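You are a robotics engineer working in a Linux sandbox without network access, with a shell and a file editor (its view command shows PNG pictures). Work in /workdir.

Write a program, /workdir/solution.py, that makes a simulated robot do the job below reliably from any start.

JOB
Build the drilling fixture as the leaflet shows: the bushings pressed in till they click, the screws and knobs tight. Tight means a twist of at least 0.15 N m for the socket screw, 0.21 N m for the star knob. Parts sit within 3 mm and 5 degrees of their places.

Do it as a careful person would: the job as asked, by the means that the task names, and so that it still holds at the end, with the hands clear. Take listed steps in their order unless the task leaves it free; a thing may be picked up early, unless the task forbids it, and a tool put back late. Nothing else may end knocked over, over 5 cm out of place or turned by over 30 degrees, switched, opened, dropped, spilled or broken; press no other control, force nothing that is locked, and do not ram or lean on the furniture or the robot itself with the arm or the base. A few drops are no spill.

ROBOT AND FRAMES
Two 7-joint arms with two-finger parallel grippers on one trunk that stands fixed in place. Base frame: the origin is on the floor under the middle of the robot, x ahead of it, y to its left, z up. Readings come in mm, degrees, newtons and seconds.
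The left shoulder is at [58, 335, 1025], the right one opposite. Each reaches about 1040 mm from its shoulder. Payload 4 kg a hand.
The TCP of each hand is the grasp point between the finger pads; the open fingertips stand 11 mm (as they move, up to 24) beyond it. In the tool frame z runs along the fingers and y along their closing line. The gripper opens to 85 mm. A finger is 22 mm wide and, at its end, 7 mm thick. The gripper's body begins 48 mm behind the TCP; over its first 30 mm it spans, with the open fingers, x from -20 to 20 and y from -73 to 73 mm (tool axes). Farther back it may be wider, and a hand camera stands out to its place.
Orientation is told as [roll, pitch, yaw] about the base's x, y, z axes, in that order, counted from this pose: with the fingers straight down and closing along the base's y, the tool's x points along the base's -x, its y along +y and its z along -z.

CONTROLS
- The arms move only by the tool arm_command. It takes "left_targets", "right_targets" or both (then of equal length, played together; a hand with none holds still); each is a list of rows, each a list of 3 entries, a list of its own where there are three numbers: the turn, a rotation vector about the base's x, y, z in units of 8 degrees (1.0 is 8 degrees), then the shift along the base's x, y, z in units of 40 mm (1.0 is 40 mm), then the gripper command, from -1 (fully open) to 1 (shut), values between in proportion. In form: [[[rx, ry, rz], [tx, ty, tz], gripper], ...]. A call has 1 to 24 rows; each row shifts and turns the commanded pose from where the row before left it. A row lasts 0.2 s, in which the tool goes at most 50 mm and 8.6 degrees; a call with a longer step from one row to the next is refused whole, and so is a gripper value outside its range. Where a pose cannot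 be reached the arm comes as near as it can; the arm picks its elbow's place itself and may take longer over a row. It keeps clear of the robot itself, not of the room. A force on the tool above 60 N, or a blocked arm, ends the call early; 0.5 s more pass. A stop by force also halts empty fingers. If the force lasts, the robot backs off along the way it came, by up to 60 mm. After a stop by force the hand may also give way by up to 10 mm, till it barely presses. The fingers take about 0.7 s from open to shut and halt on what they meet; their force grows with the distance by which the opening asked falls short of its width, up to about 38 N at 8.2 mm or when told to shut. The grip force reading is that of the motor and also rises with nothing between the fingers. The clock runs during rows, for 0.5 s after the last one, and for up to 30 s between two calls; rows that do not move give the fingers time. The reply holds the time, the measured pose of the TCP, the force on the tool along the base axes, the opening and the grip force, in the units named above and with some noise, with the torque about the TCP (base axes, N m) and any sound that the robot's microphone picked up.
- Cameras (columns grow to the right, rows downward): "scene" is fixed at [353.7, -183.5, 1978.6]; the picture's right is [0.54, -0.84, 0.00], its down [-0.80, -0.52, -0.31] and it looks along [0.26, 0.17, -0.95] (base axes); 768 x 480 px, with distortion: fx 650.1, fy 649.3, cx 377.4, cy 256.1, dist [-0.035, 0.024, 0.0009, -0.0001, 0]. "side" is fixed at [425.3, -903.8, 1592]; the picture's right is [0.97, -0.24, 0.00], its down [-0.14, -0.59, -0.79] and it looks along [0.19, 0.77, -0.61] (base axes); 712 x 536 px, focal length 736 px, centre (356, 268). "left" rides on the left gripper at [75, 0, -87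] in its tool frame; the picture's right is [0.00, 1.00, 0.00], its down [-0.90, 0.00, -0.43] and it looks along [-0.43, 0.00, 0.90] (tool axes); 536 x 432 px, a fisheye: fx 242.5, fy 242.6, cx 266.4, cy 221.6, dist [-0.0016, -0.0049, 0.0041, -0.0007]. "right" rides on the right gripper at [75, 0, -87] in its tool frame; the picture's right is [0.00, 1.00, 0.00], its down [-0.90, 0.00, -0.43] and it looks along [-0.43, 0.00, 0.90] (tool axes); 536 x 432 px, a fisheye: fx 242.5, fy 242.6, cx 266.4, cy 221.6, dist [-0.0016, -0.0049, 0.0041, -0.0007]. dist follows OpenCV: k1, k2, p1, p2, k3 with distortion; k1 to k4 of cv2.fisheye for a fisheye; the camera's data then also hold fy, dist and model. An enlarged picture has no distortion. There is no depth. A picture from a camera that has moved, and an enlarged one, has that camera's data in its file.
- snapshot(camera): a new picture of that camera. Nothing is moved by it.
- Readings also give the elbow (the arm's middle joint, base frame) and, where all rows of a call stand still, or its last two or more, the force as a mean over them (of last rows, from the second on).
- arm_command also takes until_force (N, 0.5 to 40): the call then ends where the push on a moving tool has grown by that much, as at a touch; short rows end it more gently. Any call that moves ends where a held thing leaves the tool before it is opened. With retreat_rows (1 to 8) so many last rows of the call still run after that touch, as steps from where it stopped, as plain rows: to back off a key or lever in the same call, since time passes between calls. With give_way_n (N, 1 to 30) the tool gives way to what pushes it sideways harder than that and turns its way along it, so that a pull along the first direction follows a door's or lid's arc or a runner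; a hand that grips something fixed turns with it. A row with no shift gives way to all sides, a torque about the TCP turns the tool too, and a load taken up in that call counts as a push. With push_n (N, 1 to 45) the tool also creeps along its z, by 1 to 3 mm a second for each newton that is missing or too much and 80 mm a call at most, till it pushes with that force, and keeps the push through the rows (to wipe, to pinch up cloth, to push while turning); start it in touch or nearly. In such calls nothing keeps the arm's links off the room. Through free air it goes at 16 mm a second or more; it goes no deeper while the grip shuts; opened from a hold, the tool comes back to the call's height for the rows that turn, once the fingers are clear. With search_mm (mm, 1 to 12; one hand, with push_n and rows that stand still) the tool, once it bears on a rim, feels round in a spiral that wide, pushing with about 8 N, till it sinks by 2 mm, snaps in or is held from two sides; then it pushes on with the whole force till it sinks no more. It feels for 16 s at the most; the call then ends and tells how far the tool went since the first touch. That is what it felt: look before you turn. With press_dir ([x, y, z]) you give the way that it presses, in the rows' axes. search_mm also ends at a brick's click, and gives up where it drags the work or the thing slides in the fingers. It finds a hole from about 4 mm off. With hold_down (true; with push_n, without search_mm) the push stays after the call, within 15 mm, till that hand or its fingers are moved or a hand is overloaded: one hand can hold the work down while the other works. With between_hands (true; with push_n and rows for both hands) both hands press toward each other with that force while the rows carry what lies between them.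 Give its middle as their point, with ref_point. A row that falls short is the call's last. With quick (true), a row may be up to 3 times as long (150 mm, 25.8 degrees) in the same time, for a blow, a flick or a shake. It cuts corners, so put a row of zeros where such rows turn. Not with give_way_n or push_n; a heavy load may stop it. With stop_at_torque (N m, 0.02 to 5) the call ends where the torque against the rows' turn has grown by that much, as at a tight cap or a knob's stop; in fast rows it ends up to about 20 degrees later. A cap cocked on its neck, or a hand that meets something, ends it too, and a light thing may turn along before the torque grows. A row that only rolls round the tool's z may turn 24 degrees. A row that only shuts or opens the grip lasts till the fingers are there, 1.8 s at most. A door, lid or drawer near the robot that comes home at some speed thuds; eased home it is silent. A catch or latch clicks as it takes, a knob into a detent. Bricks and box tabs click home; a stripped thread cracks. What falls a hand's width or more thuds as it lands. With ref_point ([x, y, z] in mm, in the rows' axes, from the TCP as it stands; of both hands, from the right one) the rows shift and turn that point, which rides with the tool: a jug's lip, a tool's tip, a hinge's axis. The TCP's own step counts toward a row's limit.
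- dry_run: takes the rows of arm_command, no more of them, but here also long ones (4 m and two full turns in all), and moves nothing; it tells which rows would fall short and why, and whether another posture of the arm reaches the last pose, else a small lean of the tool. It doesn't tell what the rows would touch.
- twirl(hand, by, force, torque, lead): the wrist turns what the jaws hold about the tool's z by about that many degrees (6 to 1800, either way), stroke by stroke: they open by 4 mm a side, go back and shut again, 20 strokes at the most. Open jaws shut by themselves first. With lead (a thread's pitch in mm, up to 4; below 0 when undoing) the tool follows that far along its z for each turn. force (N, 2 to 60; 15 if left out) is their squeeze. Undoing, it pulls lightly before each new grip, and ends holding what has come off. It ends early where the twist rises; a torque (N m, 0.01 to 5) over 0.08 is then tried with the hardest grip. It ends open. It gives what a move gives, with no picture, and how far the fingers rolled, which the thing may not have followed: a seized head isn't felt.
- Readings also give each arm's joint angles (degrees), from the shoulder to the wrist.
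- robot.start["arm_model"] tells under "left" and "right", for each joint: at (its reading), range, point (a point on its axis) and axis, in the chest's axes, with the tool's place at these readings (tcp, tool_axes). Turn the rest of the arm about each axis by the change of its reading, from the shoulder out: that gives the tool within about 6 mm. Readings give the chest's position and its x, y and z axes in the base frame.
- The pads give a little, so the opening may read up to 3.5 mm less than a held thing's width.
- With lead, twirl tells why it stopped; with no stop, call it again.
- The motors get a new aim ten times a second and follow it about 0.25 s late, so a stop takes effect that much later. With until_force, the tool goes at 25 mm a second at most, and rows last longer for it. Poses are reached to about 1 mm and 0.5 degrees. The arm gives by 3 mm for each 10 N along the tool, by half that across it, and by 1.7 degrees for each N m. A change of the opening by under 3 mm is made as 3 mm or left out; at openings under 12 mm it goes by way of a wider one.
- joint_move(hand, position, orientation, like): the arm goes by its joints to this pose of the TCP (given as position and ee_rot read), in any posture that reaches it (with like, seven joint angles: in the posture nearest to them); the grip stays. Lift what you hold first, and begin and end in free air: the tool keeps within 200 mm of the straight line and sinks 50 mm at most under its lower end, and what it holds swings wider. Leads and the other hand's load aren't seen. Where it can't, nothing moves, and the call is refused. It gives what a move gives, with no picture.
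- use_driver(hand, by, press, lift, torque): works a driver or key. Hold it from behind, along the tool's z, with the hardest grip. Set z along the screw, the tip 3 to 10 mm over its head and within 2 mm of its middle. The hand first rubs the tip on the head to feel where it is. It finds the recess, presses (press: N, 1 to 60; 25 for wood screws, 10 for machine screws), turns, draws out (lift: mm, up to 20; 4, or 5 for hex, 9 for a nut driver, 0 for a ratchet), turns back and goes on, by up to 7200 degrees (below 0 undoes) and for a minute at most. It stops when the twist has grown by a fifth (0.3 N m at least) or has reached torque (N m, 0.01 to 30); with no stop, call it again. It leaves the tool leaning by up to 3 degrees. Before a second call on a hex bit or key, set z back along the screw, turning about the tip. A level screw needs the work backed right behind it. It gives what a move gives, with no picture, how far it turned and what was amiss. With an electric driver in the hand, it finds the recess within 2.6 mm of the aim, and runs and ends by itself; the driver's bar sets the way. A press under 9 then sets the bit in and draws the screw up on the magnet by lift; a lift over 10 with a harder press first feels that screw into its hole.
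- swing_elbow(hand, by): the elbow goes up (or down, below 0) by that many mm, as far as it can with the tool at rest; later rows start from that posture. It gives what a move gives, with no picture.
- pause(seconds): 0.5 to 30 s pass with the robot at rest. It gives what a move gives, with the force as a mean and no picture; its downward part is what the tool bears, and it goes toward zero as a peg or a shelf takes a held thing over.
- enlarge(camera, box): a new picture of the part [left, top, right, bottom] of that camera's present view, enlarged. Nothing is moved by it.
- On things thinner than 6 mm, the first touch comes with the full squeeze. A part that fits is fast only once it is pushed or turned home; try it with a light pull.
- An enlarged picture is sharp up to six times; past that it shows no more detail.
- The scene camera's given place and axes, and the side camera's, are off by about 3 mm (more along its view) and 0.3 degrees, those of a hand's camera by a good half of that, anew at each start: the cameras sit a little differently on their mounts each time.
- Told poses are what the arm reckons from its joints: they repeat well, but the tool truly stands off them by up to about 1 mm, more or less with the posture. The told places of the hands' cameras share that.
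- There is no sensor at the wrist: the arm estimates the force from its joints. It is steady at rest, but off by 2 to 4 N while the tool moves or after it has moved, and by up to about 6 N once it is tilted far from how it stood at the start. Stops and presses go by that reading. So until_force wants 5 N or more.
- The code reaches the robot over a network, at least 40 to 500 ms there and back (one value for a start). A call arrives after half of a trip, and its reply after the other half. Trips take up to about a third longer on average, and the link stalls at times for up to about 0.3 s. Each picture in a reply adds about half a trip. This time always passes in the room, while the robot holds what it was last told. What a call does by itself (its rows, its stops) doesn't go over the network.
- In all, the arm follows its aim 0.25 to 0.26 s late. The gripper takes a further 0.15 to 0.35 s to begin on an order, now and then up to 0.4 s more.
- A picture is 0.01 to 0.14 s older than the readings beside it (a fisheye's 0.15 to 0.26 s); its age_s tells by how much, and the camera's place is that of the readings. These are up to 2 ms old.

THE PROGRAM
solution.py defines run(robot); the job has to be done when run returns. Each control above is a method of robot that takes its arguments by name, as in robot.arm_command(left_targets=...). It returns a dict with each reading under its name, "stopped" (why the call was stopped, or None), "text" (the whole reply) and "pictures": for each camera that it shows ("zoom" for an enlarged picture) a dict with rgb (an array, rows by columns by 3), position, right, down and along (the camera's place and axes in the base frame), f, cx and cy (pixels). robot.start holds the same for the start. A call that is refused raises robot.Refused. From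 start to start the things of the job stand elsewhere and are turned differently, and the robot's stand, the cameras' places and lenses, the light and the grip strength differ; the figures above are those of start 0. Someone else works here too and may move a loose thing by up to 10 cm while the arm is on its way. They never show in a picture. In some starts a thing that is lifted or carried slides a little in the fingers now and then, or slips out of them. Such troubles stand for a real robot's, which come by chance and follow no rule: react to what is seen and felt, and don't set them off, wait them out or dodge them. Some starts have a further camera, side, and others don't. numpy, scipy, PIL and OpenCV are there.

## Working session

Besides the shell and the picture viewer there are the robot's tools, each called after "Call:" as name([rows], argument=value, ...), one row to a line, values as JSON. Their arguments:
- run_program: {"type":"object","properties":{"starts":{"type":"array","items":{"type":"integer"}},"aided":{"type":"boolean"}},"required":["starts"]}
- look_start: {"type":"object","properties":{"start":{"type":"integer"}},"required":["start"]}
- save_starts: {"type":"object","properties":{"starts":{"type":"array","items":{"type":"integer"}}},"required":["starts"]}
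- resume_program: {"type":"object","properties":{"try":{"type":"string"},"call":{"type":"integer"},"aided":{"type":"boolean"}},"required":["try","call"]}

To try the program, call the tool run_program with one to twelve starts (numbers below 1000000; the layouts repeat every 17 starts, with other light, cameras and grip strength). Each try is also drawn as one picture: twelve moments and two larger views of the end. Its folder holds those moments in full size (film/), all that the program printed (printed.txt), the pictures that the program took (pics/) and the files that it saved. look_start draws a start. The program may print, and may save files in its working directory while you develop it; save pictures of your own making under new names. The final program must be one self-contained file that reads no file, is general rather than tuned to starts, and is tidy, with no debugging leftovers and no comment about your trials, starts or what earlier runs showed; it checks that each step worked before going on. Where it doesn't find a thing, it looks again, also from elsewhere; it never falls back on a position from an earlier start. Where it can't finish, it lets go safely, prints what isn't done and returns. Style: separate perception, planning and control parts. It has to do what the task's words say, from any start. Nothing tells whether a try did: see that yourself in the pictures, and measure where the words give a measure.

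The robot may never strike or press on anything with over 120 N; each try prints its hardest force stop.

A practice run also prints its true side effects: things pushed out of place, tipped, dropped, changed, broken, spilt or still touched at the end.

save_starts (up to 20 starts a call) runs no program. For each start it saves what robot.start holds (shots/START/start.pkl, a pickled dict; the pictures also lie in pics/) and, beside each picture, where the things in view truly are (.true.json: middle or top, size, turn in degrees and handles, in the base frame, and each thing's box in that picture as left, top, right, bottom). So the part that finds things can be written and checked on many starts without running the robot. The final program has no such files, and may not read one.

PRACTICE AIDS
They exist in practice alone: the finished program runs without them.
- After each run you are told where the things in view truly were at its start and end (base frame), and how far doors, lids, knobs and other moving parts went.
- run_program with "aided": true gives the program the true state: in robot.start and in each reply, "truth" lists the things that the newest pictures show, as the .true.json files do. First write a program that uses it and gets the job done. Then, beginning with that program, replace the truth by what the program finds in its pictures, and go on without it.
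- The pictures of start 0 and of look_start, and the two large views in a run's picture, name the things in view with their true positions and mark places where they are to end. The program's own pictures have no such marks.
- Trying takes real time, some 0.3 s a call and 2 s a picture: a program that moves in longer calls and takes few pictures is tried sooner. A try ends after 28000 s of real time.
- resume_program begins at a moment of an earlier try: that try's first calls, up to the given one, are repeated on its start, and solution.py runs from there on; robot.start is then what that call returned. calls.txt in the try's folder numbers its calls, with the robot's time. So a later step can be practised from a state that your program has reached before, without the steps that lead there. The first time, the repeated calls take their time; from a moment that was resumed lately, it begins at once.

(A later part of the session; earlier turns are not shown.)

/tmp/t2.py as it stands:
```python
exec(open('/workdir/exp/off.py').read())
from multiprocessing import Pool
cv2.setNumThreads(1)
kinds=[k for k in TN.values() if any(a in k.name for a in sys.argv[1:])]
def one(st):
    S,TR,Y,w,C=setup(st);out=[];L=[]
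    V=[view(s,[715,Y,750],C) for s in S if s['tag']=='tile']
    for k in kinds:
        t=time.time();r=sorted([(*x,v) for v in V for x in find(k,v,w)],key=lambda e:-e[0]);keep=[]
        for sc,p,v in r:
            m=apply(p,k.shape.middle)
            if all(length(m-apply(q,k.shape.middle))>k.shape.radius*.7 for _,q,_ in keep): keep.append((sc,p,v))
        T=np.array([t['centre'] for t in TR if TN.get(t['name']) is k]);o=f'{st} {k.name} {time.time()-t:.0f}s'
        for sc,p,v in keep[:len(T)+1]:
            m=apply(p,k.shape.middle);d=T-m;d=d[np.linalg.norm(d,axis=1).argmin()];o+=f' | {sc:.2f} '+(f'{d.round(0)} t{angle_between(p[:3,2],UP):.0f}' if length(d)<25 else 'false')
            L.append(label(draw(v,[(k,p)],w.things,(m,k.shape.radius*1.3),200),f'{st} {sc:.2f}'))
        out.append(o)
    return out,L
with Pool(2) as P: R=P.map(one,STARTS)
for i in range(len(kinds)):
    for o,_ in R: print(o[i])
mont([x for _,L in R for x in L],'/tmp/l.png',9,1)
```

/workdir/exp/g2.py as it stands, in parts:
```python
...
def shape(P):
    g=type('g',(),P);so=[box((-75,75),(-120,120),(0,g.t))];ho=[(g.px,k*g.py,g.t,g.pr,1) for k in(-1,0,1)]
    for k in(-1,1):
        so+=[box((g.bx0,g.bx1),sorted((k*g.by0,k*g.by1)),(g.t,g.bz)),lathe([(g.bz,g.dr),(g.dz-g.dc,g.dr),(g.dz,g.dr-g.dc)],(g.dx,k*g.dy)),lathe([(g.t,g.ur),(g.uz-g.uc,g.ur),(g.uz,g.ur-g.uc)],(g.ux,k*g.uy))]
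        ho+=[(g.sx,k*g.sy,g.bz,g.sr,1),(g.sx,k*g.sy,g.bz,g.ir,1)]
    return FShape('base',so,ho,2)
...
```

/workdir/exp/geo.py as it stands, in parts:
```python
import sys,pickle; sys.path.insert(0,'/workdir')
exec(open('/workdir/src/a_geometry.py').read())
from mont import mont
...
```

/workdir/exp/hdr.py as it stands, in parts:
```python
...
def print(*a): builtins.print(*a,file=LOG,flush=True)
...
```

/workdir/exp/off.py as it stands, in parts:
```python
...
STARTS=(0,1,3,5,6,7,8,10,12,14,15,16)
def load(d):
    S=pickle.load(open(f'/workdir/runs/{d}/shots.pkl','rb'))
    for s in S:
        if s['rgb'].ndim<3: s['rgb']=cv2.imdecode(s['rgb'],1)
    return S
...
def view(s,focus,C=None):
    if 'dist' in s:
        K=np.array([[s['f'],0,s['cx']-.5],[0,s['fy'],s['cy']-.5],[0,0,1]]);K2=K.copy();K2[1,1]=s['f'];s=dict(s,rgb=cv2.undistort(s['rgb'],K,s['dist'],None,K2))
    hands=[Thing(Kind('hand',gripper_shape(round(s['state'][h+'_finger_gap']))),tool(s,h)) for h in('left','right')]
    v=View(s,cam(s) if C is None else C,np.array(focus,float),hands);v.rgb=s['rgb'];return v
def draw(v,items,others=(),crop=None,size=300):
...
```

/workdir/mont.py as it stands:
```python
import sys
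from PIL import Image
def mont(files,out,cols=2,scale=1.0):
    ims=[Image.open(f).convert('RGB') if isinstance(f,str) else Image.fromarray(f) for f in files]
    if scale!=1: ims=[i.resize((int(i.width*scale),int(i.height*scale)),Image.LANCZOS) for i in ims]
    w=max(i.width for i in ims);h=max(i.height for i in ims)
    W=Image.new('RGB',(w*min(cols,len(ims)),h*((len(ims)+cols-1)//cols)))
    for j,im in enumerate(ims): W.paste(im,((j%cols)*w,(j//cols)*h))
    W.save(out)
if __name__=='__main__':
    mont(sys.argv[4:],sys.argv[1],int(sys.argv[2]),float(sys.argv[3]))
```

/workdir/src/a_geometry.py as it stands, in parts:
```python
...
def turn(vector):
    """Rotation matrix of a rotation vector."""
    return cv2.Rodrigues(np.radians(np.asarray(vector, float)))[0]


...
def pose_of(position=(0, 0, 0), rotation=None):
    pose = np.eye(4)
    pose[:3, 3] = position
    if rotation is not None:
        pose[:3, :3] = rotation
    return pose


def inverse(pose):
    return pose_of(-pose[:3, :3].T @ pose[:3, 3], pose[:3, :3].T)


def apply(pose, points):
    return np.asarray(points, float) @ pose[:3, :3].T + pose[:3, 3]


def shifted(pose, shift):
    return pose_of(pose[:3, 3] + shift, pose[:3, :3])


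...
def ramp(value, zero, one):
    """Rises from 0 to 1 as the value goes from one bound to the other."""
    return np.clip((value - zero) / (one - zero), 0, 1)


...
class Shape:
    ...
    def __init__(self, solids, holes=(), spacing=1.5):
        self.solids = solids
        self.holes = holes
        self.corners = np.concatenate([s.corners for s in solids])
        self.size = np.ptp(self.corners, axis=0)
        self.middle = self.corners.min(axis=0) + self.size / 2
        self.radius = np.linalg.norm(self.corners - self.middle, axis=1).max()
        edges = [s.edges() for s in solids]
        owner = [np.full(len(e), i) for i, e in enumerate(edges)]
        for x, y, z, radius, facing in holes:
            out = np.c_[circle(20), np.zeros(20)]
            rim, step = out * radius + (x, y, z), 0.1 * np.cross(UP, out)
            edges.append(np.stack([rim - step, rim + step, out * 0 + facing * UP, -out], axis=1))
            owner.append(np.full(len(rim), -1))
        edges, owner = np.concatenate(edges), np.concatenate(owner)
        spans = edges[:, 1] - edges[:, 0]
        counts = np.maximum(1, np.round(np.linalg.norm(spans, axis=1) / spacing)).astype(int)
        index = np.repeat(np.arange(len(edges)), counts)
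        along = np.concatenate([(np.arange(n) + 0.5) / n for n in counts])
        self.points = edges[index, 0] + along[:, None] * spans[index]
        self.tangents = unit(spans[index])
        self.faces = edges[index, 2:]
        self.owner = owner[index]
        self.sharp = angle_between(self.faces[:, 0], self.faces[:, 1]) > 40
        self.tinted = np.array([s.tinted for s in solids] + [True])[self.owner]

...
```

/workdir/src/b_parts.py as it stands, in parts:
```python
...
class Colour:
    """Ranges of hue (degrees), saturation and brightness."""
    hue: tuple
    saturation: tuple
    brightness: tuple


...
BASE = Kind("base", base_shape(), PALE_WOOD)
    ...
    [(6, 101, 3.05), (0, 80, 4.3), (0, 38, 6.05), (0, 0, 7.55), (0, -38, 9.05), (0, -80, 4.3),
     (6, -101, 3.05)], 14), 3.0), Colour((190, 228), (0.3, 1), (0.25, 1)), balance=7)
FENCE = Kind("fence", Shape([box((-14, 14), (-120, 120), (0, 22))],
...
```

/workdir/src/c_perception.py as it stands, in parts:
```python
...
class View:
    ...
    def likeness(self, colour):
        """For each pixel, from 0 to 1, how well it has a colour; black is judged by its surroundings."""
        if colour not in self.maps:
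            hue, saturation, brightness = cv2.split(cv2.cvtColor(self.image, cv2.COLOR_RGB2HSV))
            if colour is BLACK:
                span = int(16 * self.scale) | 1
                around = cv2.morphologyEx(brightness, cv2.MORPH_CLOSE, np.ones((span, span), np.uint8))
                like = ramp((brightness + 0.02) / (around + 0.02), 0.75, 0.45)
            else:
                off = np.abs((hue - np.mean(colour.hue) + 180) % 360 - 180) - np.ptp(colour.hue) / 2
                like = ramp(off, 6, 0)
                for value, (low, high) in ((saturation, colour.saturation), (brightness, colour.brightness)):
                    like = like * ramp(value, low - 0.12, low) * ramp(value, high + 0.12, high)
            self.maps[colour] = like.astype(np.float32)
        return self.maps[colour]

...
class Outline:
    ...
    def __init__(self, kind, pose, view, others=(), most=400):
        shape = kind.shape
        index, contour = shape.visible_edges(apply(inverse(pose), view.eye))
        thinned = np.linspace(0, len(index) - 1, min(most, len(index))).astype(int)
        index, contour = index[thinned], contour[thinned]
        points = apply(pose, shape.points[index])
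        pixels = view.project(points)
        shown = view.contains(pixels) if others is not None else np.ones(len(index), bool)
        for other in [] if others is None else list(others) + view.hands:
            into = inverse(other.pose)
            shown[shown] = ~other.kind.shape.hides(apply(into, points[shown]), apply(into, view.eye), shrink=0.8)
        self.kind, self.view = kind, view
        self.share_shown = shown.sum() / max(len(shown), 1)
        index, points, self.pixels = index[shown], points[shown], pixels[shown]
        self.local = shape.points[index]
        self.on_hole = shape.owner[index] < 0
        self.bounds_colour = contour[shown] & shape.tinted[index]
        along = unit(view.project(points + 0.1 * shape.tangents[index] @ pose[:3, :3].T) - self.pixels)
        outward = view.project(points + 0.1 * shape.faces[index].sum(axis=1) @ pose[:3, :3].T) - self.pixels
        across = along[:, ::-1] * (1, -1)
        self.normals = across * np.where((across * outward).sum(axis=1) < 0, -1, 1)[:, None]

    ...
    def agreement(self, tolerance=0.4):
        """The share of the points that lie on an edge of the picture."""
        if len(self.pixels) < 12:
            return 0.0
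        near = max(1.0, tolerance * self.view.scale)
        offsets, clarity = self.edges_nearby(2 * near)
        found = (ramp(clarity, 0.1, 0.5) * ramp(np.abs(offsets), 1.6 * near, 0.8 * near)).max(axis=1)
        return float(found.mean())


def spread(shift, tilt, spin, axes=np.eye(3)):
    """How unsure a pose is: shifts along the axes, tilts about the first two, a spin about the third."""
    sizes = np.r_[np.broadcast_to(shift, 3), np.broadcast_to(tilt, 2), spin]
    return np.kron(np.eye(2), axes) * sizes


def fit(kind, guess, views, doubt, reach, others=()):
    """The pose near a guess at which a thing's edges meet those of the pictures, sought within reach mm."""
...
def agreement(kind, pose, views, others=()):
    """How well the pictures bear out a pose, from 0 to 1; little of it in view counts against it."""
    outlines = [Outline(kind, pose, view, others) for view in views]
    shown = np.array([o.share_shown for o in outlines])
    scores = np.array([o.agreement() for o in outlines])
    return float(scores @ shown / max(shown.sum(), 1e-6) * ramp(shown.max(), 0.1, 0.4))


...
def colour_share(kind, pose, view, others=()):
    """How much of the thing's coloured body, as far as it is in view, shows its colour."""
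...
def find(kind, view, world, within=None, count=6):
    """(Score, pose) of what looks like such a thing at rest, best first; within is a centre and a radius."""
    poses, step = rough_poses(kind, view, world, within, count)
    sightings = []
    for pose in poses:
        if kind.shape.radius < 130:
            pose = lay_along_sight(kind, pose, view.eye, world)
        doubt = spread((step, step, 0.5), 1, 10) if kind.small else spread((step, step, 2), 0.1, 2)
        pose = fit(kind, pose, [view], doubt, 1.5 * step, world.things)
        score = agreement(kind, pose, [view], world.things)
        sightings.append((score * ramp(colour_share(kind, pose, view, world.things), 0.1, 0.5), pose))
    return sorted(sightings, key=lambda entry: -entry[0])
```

View /tmp/l.png

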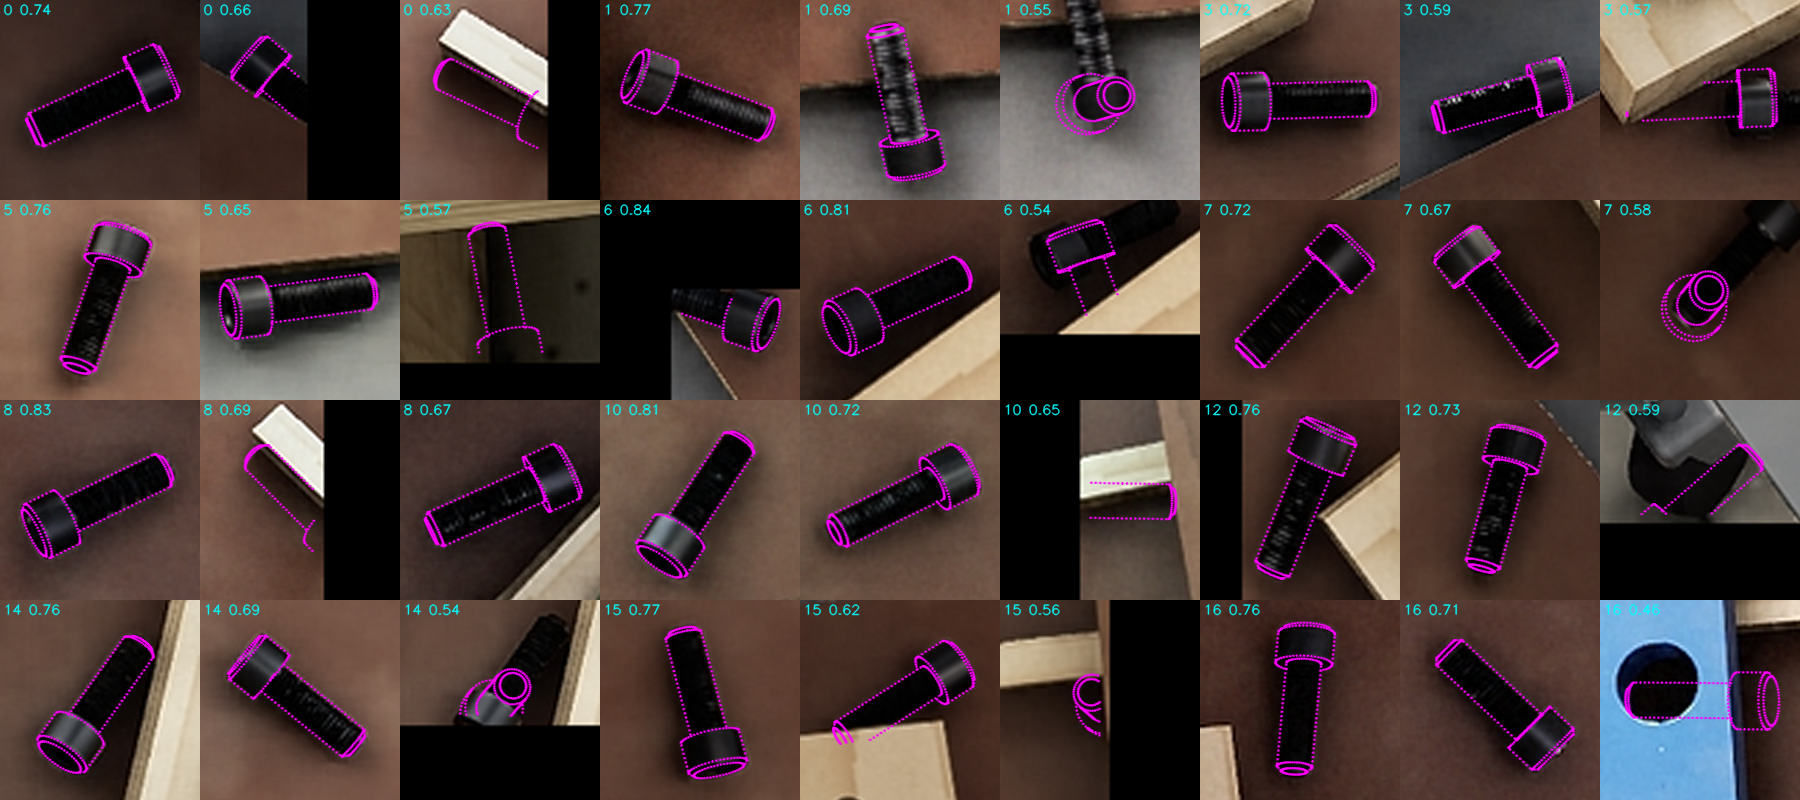

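```bash
cd /workdir; python3 - <<'E'
s=open('/workdir/src/a_geometry.py').read()
s=s.replace('''        counts = np.maximum(1, np.round(np.linalg.norm(spans, axis=1) / spacing)).astype(int)
''','''        counts = np.diff(np.round(np.cumsum(np.linalg.norm(spans, axis=1)) / spacing), prepend=0).astype(int)
        counts[owner < 0] = 1
''').replace("(np.arange(n) + 0.5) / n for n in counts]","(np.arange(n) + 0.5) / n for n in counts if n]")
open('/workdir/src/a_geometry.py','w').write(s)
s=open('/workdir/src/c_perception.py').read()
s=s.replace('''                like = ramp((brightness + 0.02) / (around + 0.02), 0.75, 0.45)
''','''                around = np.minimum(around, 0.45) + 0.02
                like = ramp((brightness + 0.02) / around, 0.75, 0.45) * ramp(brightness * saturation / around, 0.22, 0.12)
''')
s=s.replace('''        self.on_hole = shape.owner[index] < 0
        self.bounds_colour = contour[shown] & shape.tinted[index]
''','''        self.contour = contour[shown]
        self.bounds_colour = self.contour & shape.tinted[index]
''').replace("        return float(found.mean())","        return float(np.average(found, weights=np.where(self.contour, 1, 0.25)))")
s=s.replace('''    return float(scores @ shown / max(shown.sum(), 1e-6) * ramp(shown.max(), 0.1, 0.4))''','''    return float(scores @ shown / max(shown.sum(), 1e-6) * np.interp(shown.max(), (0.1, 0.3, 0.8), (0, 0.8, 1)))''')
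s=s.replace("colour_share(kind, pose, view, world.things), 0.1, 0.5)","colour_share(kind, pose, view, world.things), 0.1, 0.55)")
open('/workdir/src/c_perception.py','w').write(s)
E
export OMP_NUM_THREADS=1; time python3 /tmp/t2.py screw knob fence bridge bush pin
```

```text
0 bridge 3s | 0.84 [-0.  0. -1.] t0 | 0.01 false
1 bridge 2s | 0.72 [-1. -1.  1.] t3 | 0.22 false
3 bridge 4s | 0.98 [-0.  0.  1.] t0 | 0.44 false
5 bridge 2s | 0.20 false
6 bridge 3s | 0.96 [-0. -0.  2.] t5 | 0.00 false
7 bridge 3s | 0.99 [0. 0. 0.] t2 | 0.34 false
8 bridge 3s | 1.00 [-0.  0. -0.] t0 | 0.50 false
10 bridge 4s | 0.86 [-0.  0.  1.] t0 | 0.33 false
12 bridge 3s | 1.00 [-0. -0.  1.] t3 | 0.38 false
14 bridge 4s | 0.99 [-1. -1.  5.] t0 | 0.24 false
15 bridge 3s | 0.97 [-0. -0.  1.] t3 | 0.00 false
16 bridge 4s | 0.95 [-0.  0.  1.] t0
0 fence 19s | 0.96 [-1. -1.  2.] t3 | 0.57 false
1 fence 20s | 0.97 [-1. -1.  2.] t3 | 0.54 false
3 fence 21s | 0.97 [-1.  0.  3.] t0 | 0.65 false
5 fence 14s | 0.91 [ 0. -0.  3.] t2 | 0.51 false
6 fence 18s | 0.93 [-1. -1.  3.] t0 | 0.50 false
7 fence 21s | 0.86 [-1. -0.  3.] t0 | 0.51 false
8 fence 17s | 0.95 [-1. -1.  2.] t0 | 0.55 false
10 fence 15s | 0.79 [-1. -0.  3.] t0 | 0.35 false
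12 fence 19s | 0.96 [-1. -1.  3.] t0 | 0.54 false
14 fence 15s | 0.98 [-1. -0.  3.] t0 | 0.37 false
15 fence 20s | 0.81 [-1.  0.  2.] t0 | 0.58 false
16 fence 21s | 0.90 [-1. -1.  2.] t0 | 0.55 false
0 stop pin 4s | 0.98 [ 0.  0. -0.] t0 | 0.65 [  1.  -0. -13.] t180
1 stop pin 3s | 0.87 [ 0. -0. -0.] t0 | 0.62 false
3 stop pin 4s | 0.89 [ 0. -0. -1.] t0 | 0.60 false
5 stop pin 3s | 0.98 [-0. -0. -0.] t0 | 0.68 [  1.  -0. -14.] t179
6 stop pin 4s | 0.96 [-0. -0. -0.] t0 | 0.67 [  0.  -0. -14.] t180
7 stop pin 4s | 0.97 [-0. -0. -0.] t0 | 0.66 [  0.  -0. -13.] t180
8 stop pin 3s | 0.88 [ 0.  0. -0.] t0 | 0.65 [  0.  -0. -14.] t180
10 stop pin 3s | 0.92 [-0. -0. -0.] t0 | 0.54 false
12 stop pin 3s | 0.81 [ 0. -0. -1.] t0 | 0.59 [  0.  -1. -13.] t176
14 stop pin 2s | 0.95 [-0.  0. -0.] t0 | 0.65 [  0.  -0. -14.] t180
15 stop pin 4s | 0.97 [-0. -0. -0.] t0 | 0.64 [  0.  -1. -14.] t179
16 stop pin 3s | 0.97 [-0. -0. -1.] t0 | 0.64 [  0.  -0. -14.] t180
0 socket screw 4s | 0.85 [ 0.  0. -1.] t84 | 0.67 [ 1. -0. -1.] t84 | 0.58 false
1 socket screw 4s | 0.85 [ 0. -1. -1.] t84 | 0.72 [ 0. -0.  0.] t107 | 0.57 [14.  2. -6.] t179
3 socket screw 4s | 0.80 [ 0. -1. -1.] t84 | 0.67 [-0.  0. -1.] t85 | 0.60 false
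5 socket screw 4s | 0.90 [-0.  0. -1.] t84 | 0.76 [-0. -0. -1.] t84 | 0.48 false
6 socket screw 3s | 0.92 [-0. -0. -0.] t81 | 0.90 [ 1.  0. -1.] t84 | 0.56 false
7 socket screw 3s | 0.88 [ 0.  0. -1.] t84 | 0.81 [-0.  0. -1.] t84 | 0.68 [ 11.   2. -12.] t179
8 socket screw 5s | 0.90 [ 0. -0. -1.] t84 | 0.84 [-0. -1. -1.] t84 | 0.74 [ -9.   4. -12.] t178
10 socket screw 4s | 0.87 [-0.  0. -1.] t85 | 0.86 [-0.  0. -1.] t84 | 0.56 false
12 socket screw 4s | 0.86 [-1.  0. -1.] t85 | 0.81 [-0. -0. -1.] t84 | 0.61 false
14 socket screw 5s | 0.84 [ 1. -0. -1.] t84 | 0.82 [ 0. -0. -1.] t84 | 0.58 [ 10.  -5. -12.] t178
15 socket screw 2s | 0.90 [ 0. -0. -1.] t83 | 0.78 [-0.  0. -1.] t84 | 0.53 false
16 socket screw 4s | 0.88 [-0. -0. -1.] t84 | 0.81 [ 0. -1. -1.] t84 | 0.46 false
0 star knob 2s | 0.97 [-0.  0.  1.] t0 | 0.95 [-0.  0.  1.] t0 | 0.09 false
1 star knob 4s | 1.00 [-0.  0.  0.] t0 | 0.91 [-0.  0.  1.] t0 | 0.37 false
3 star knob 3s | 0.92 [0. 0. 0.] t0 | 0.45 [ 0. -0.  1.] t0 | 0.29 false
5 star knob 2s | 0.95 [ 0. -0.  1.] t0 | 0.65 [0. 0. 1.] t0
6 star knob 4s | 0.96 [0. 1. 0.] t0 | 0.94 [0. 1. 1.] t0 | 0.52 false
7 star knob 5s | 0.97 [0. 1. 1.] t0 | 0.93 [0. 1. 0.] t0 | 0.41 false
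8 star knob 3s | 0.96 [-0.  0.  1.] t0 | 0.93 [-0. -0.  1.] t1 | 0.16 false
10 star knob 1s | 0.73 [ 1. -0.  0.] t65 | 0.60 [1. 1. 1.] t1
12 star knob 3s | 1.00 [-0.  0.  1.] t0 | 0.97 [-0.  0.  1.] t0 | 0.41 false
14 star knob 1s | 1.00 [-0.  0.  1.] t0 | 0.78 [-0.  0. -0.] t90
15 star knob 6s | 0.91 [-0.  0.  1.] t1 | 0.91 [-0.  0.  1.] t0 | 0.49 false
16 star knob 3s | 1.00 [-0.  0.  1.] t0 | 0.93 [-0.  0.  1.] t0 | 0.49 false
0 red bushing 1s | 0.95 [ 0. -0. -0.] t0 | 0.56 [  0.  -0. -13.] t179
1 red bushing 1s | 0.92 [ 0. -0.  0.] t0 | 0.52 [ -2.   2. -10.] t74
3 red bushing 1s | 0.92 [-0. -0.  0.] t0 | 0.52 [  4.   4. -10.] t74
5 red bushing 1s | 0.95 [-0. -0.  0.] t0 | 0.60 [ -3.   2. -10.] t73
6 red bushing 1s | 0.93 [-0. -0. -0.] t0 | 0.56 [ -0.  -0. -13.] t178
7 red bushing 1s | 0.93 [-0. -0.  0.] t0 | 0.55 [ -0.  -0. -13.] t178
8 red bushing 1s | 0.94 [-0. -0. -0.] t0 | 0.55 [  0.  -0. -13.] t179
10 red bushing 1s | 0.95 [-0.  0.  0.] t1 | 0.48 [  0.  -0. -13.] t179
12 red bushing 1s | 0.94 [ 0. -0.  0.] t0 | 0.53 [ -0.   0. -13.] t178
14 red bushing 1s | 0.94 [-0.  0.  0.] t0 | 0.56 [ -0.   0. -13.] t179
15 red bushing 1s | 0.97 [-0. -0. -0.] t0 | 0.55 [ -0.  -0. -13.] t180
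16 red bushing 1s | 0.95 [-0. -0. -0.] t0 | 0.56 [  0.  -0. -13.] t179
0 yellow bushing 1s | 0.88 [-0. -0.  0.] t0 | 0.50 [  4.  -2. -12.] t92
1 yellow bushing 1s | 0.88 [-0. -0.  0.] t1 | 0.50 [ -0.  -0. -13.] t179
3 yellow bushing 1s | 0.93 [-0. -0.  0.] t0 | 0.55 [ -2.   1. -11.] t73
5 yellow bushing 2s | 0.93 [-0.  0. -0.] t0 | 0.18 false
6 yellow bushing 1s | 0.90 [ 0. -0.  0.] t1 | 0.48 [ -2.   2. -12.] t92
7 yellow bushing 1s | 0.86 [-0. -0.  0.] t1 | 0.46 [ -0.  -0. -13.] t179
8 yellow bushing 2s | 0.91 [-0. -0.  0.] t0 | 0.50 [ -0.  -0. -13.] t179
10 yellow bushing 3s | 0.92 [-0.  0.  0.] t0 | 0.38 [ -0.  -4. -13.] t179
12 yellow bushing 1s | 0.90 [-0. -0.  0.] t1 | 0.48 [ -0.  -0. -13.] t178
14 yellow bushing 2s | 0.89 [-0.  0.  0.] t1 | 0.51 [ -0.  -0. -13.] t178
15 yellow bushing 1s | 0.91 [-0. -0.  0.] t1 | 0.52 [ -0.  -0. -13.] t178
16 yellow bushing 1s | 0.91 [-0.  0.  0.] t0 | 0.55 [ -0.   0. -13.] t178
0 green bushing 1s | 0.94 [-0. -0. -0.] t1 | 0.58 [  0.  -0. -13.] t179
1 green bushing 1s | 0.94 [-0. -0. -0.] t1 | 0.52 [  0.  -0. -13.] t179
3 green bushing 1s | 0.93 [-0. -0.  0.] t1 | 0.48 [ -1.   1. -13.] t73
5 green bushing 1s | 0.95 [-0.  0.  0.] t0 | 0.50 [  0.  -0. -13.] t179
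6 green bushing 1s | 0.95 [-0. -0. -0.] t0 | 0.54 [ -0.  -0. -13.] t177
7 green bushing 1s | 0.94 [-0. -0. -0.] t0 | 0.54 [ -0.  -0. -13.] t177
8 green bushing 1s | 0.95 [-0.  0. -0.] t1 | 0.55 [ -0.   0. -13.] t178
10 green bushing 1s | 0.94 [-0.  0.  0.] t1 | 0.55 [ -0.   2. -13.] t73
12 green bushing 1s | 0.93 [-0. -0. -0.] t1 | 0.46 [  7.  -1. -14.] t89
14 green bushing 1s | 0.95 [-0.  0. -0.] t0 | 0.57 [ -0.   0. -13.] t178
15 green bushing 1s | 0.94 [-0. -0. -0.] t0 | 0.54 [ -0.  -0. -13.] t178
16 green bushing 1s | 0.91 [-0. -0. -0.] t0 | 0.55 [ -0.   0. -13.] t177
real	3m44.889s
user	7m12.166s
sys	0m1.377s
```

```bash
cd /workdir; python3 - <<'E'
s=open('/workdir/src/c_perception.py').read()
old=s[s.index("                like = ramp(off, 6, 0)\n"):s.index("            self.maps[colour] = like")]
new='''                unglared = saturation * (1 + ramp(brightness, 0.85, 1))
                like = (ramp(off, 6, 0)
                        * ramp(unglared - colour.saturation[0], -0.12, 0)
                        * ramp(saturation - colour.saturation[1], 0.12, 0)
                        * ramp(brightness - colour.brightness, -0.12, 0))
'''
s=s.replace(old,new);open('/workdir/src/c_perception.py','w').write(s)
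import re
s=open('/workdir/src/b_parts.py').read()
s=re.sub(r"(Colour\(\([^)]*\), \([^)]*\)), \(([\d.]+), [\d.]+\)\)",r"\1, \2)",s)
s=s.replace('"""Ranges of hue (degrees), saturation and brightness."""','"""Ranges of hue (degrees) and saturation, and the least brightness."""').replace("brightness: tuple","brightness: float").replace("(190, 228)","(186, 228)")
open('/workdir/src/b_parts.py','w').write(s)
E
grep -n "Colour(" src/b_parts.py | head -3
cat > /tmp/t3.py <<'E'
exec(open('/workdir/exp/off.py').read())
L=[];CAL={}
for st in STARTS:
    S=load(f'009_start{st}');TR=S[0]['truth'];Y=[t for t in TR if 'red' in t['name']][0]['centre'][1]+195;Bt=pose_of([725,Y,749])
    for h in('left','right'):
        V=[view(s,Bt[:3,3]) for s in S if s['tag']=='calib' and s['cam']==h]
        g=shifted(Bt,np.random.randn(3)*[4,4,7])
        P=[fit(BASE,g,[v],spread(8,.5,1),14) for v in V];ag=[agreement(BASE,p,[v]) for p,v in zip(P,V)]
        P=[fit(BASE,Bt,[v],spread(3,.5,1),4) for v in V]
        pts=np.array([[60,0,18],[-60,0,18],[0,90,18],[0,-90,18]])
        def res(x):
            M=pose_of(x[:3],turn(x[3:6]));B=Bt@pose_of(x[6:9],turn(UP*x[9]))
            return np.r_[np.concatenate([(apply(v.camera@M@inverse(v.camera)@p,pts)-apply(B,pts)).ravel() for v,p in zip(V,P)])/.8,x[:3]/2.5,x[3:6]/.2,x[8]/.4]
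        r=least_squares(res,np.zeros(10));CAL[st,h]=r.x[:6]
        print(st,h,np.array(ag),np.array([agreement(BASE,p,[v]) for p,v in zip(P,V)]),r.x,'%.2f'%(np.std(r.fun[:48])*.8))
        if st in(0,7):
            v=V[0];v.camera=v.camera@pose_of(r.x[:3],turn(r.x[3:6]));H=v.hands[h=='right'];v.hands=[]
            for y in(-48,48): L.append(draw(v,[(H.kind,H.pose)],(),(apply(H.pose,[8,y,0]),45),450))
pickle.dump(CAL,open('/tmp/cal.pkl','wb'))
mont(L,'/tmp/l.png',4,1)
E
python3 /tmp/t3.py
```

```text
9:BLACK = Colour((-180, 180), (0, 1), 0)
10:PALE_WOOD = Colour((20, 100), (0.0, 0.42), 0.55)
11:BROWN = Colour((0, 35), (0.17, 0.7), 0.15)
0 left [0.69 0.79 0.85 0.81] [0.69 0.79 0.85 0.81] [-1.16  0.06  1.98  0.13  0.01  0.01 -0.05  0.83  0.04 -0.11] 0.16
0 right [0.82 0.82 0.72 0.81] [0.82 0.82 0.72 0.81] [ 0.46 -1.81  1.7   0.12 -0.06 -0.02  1.04 -0.98  0.2  -0.11] 0.40
1 left [0.81 0.79 0.76 0.78] [0.81 0.79 0.76 0.78] [ 0.33  0.49 -1.8   0.14 -0.02  0.02 -0.43 -1.22 -0.02  0.01] 0.36
1 right [0.8  0.8  0.8  0.79] [0.8  0.8  0.51 0.79] [-0.95 -0.67 -3.76  0.04 -0.02  0.04  0.04 -0.63  0.09  0.05] 0.90
3 left [0.77 0.72 0.81 0.79] [0.77 0.72 0.81 0.79] [-0.62  0.27  1.89  0.03 -0.09 -0.04  0.51  0.03  0.05  0.04] 0.22
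3 right [0.74 0.76 0.77 0.76] [0.74 0.76 0.77 0.76] [-0.89  0.15  2.62  0.04 -0.05  0.01  0.34 -0.15  0.13 -0.08] 0.23
5 left [0.65 0.81 0.83 0.8 ] [0.65 0.81 0.83 0.8 ] [ 0.28  0.45 -0.35 -0.02  0.01 -0.01  0.02 -0.54  0.07 -0.12] 0.17
5 right [0.82 0.81 0.66 0.79] [0.82 0.81 0.65 0.79] [-1.21 -0.5   0.85  0.03 -0.01  0.02 -1.06 -0.06 -0.08  0.02] 0.20
6 left [0.67 0.8  0.86 0.79] [0.67 0.8  0.86 0.79] [-0.3   2.3  -2.93 -0.   -0.07 -0.03  0.04  0.51 -0.02  0.03] 0.19
6 right [0.82 0.81 0.67 0.82] [0.82 0.81 0.67 0.82] [-2.72  1.18  1.14 -0.01 -0.06 -0.    0.6  -0.51 -0.12 -0.11] 0.38
7 left [0.69 0.81 0.87 0.8 ] [0.69 0.81 0.87 0.81] [ 0.63 -1.11  1.9   0.12 -0.05 -0.01  0.26  0.04  0.22  0.06] 0.25
7 right [0.82 0.81 0.68 0.81] [0.82 0.81 0.69 0.81] [-0.7  -1.69 -0.2   0.1  -0.08 -0.01  0.42 -0.56  0.04  0.05] 0.31
8 left [0.8  0.8  0.82 0.81] [0.8  0.8  0.82 0.81] [ 0.43 -1.35  2.32  0.07  0.01  0.02  0.01 -0.13  0.15  0.3 ] 0.18
8 right [0.77 0.8  0.82 0.82] [0.77 0.8  0.83 0.82] [ 1.85  1.06 -0.59  0.03  0.03 -0.01  0.41  0.56  0.07  0.12] 0.22
10 left [0.81 0.83 0.83 0.79] [0.81 0.83 0.83 0.79] [ 0.22 -0.47  5.42  0.07  0.01  0.03 -0.26  0.    0.11 -0.17] 0.12
10 right [0.81 0.83 0.82 0.83] [0.81 0.83 0.82 0.83] [-0.15  0.27  1.77 -0.01 -0.03  0.04 -0.69 -1.51  0.02 -0.14] 0.23
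12 left [0.82 0.82 0.84 0.79] [0.82 0.81 0.84 0.79] [-1.62 -0.38 -1.54  0.11 -0.01  0.05 -0.71 -0.31  0.11  0.17] 0.24
12 right [0.82 0.82 0.84 0.83] [0.82 0.82 0.84 0.83] [-0.91  0.46 -0.69  0.05 -0.12 -0.04  1.15  0.54  0.13 -0.01] 0.23
14 left [0.67 0.81 0.83 0.84] [0.67 0.81 0.83 0.84] [-1.67 -0.84  2.04  0.03 -0.03  0.02  1.17  0.16  0.18 -0.02] 0.22
14 right [0.75 0.8  0.65 0.79] [0.75 0.8  0.65 0.79] [-1.72  0.97 -1.91  0.04 -0.02  0.03 -0.05 -0.66  0.01 -0.12] 0.33
15 left [0.8  0.81 0.86 0.82] [0.8  0.81 0.86 0.82] [-0.32 -1.83 -0.    0.09 -0.06 -0.02  0.33  0.38  0.04 -0.03] 0.30
15 right [0.79 0.82 0.8  0.8 ] [0.79 0.81 0.81 0.8 ] [ 0.46 -0.65  1.85  0.04  0.02  0.02 -1.18 -0.49  0.04  0.12] 0.15
16 left [0.81 0.82 0.84 0.84] [0.81 0.82 0.84 0.66] [-2.58  0.51  2.45 -0.06 -0.11 -0.1   0.56  0.55 -0.19  0.38] 0.54
16 right [0.79 0.81 0.78 0.83] [0.79 0.81 0.78 0.83] [-1.08  0.14 -3.62  0.04 -0.09 -0.01 -0.65 -0.21 -0.    0.21] 0.24
```

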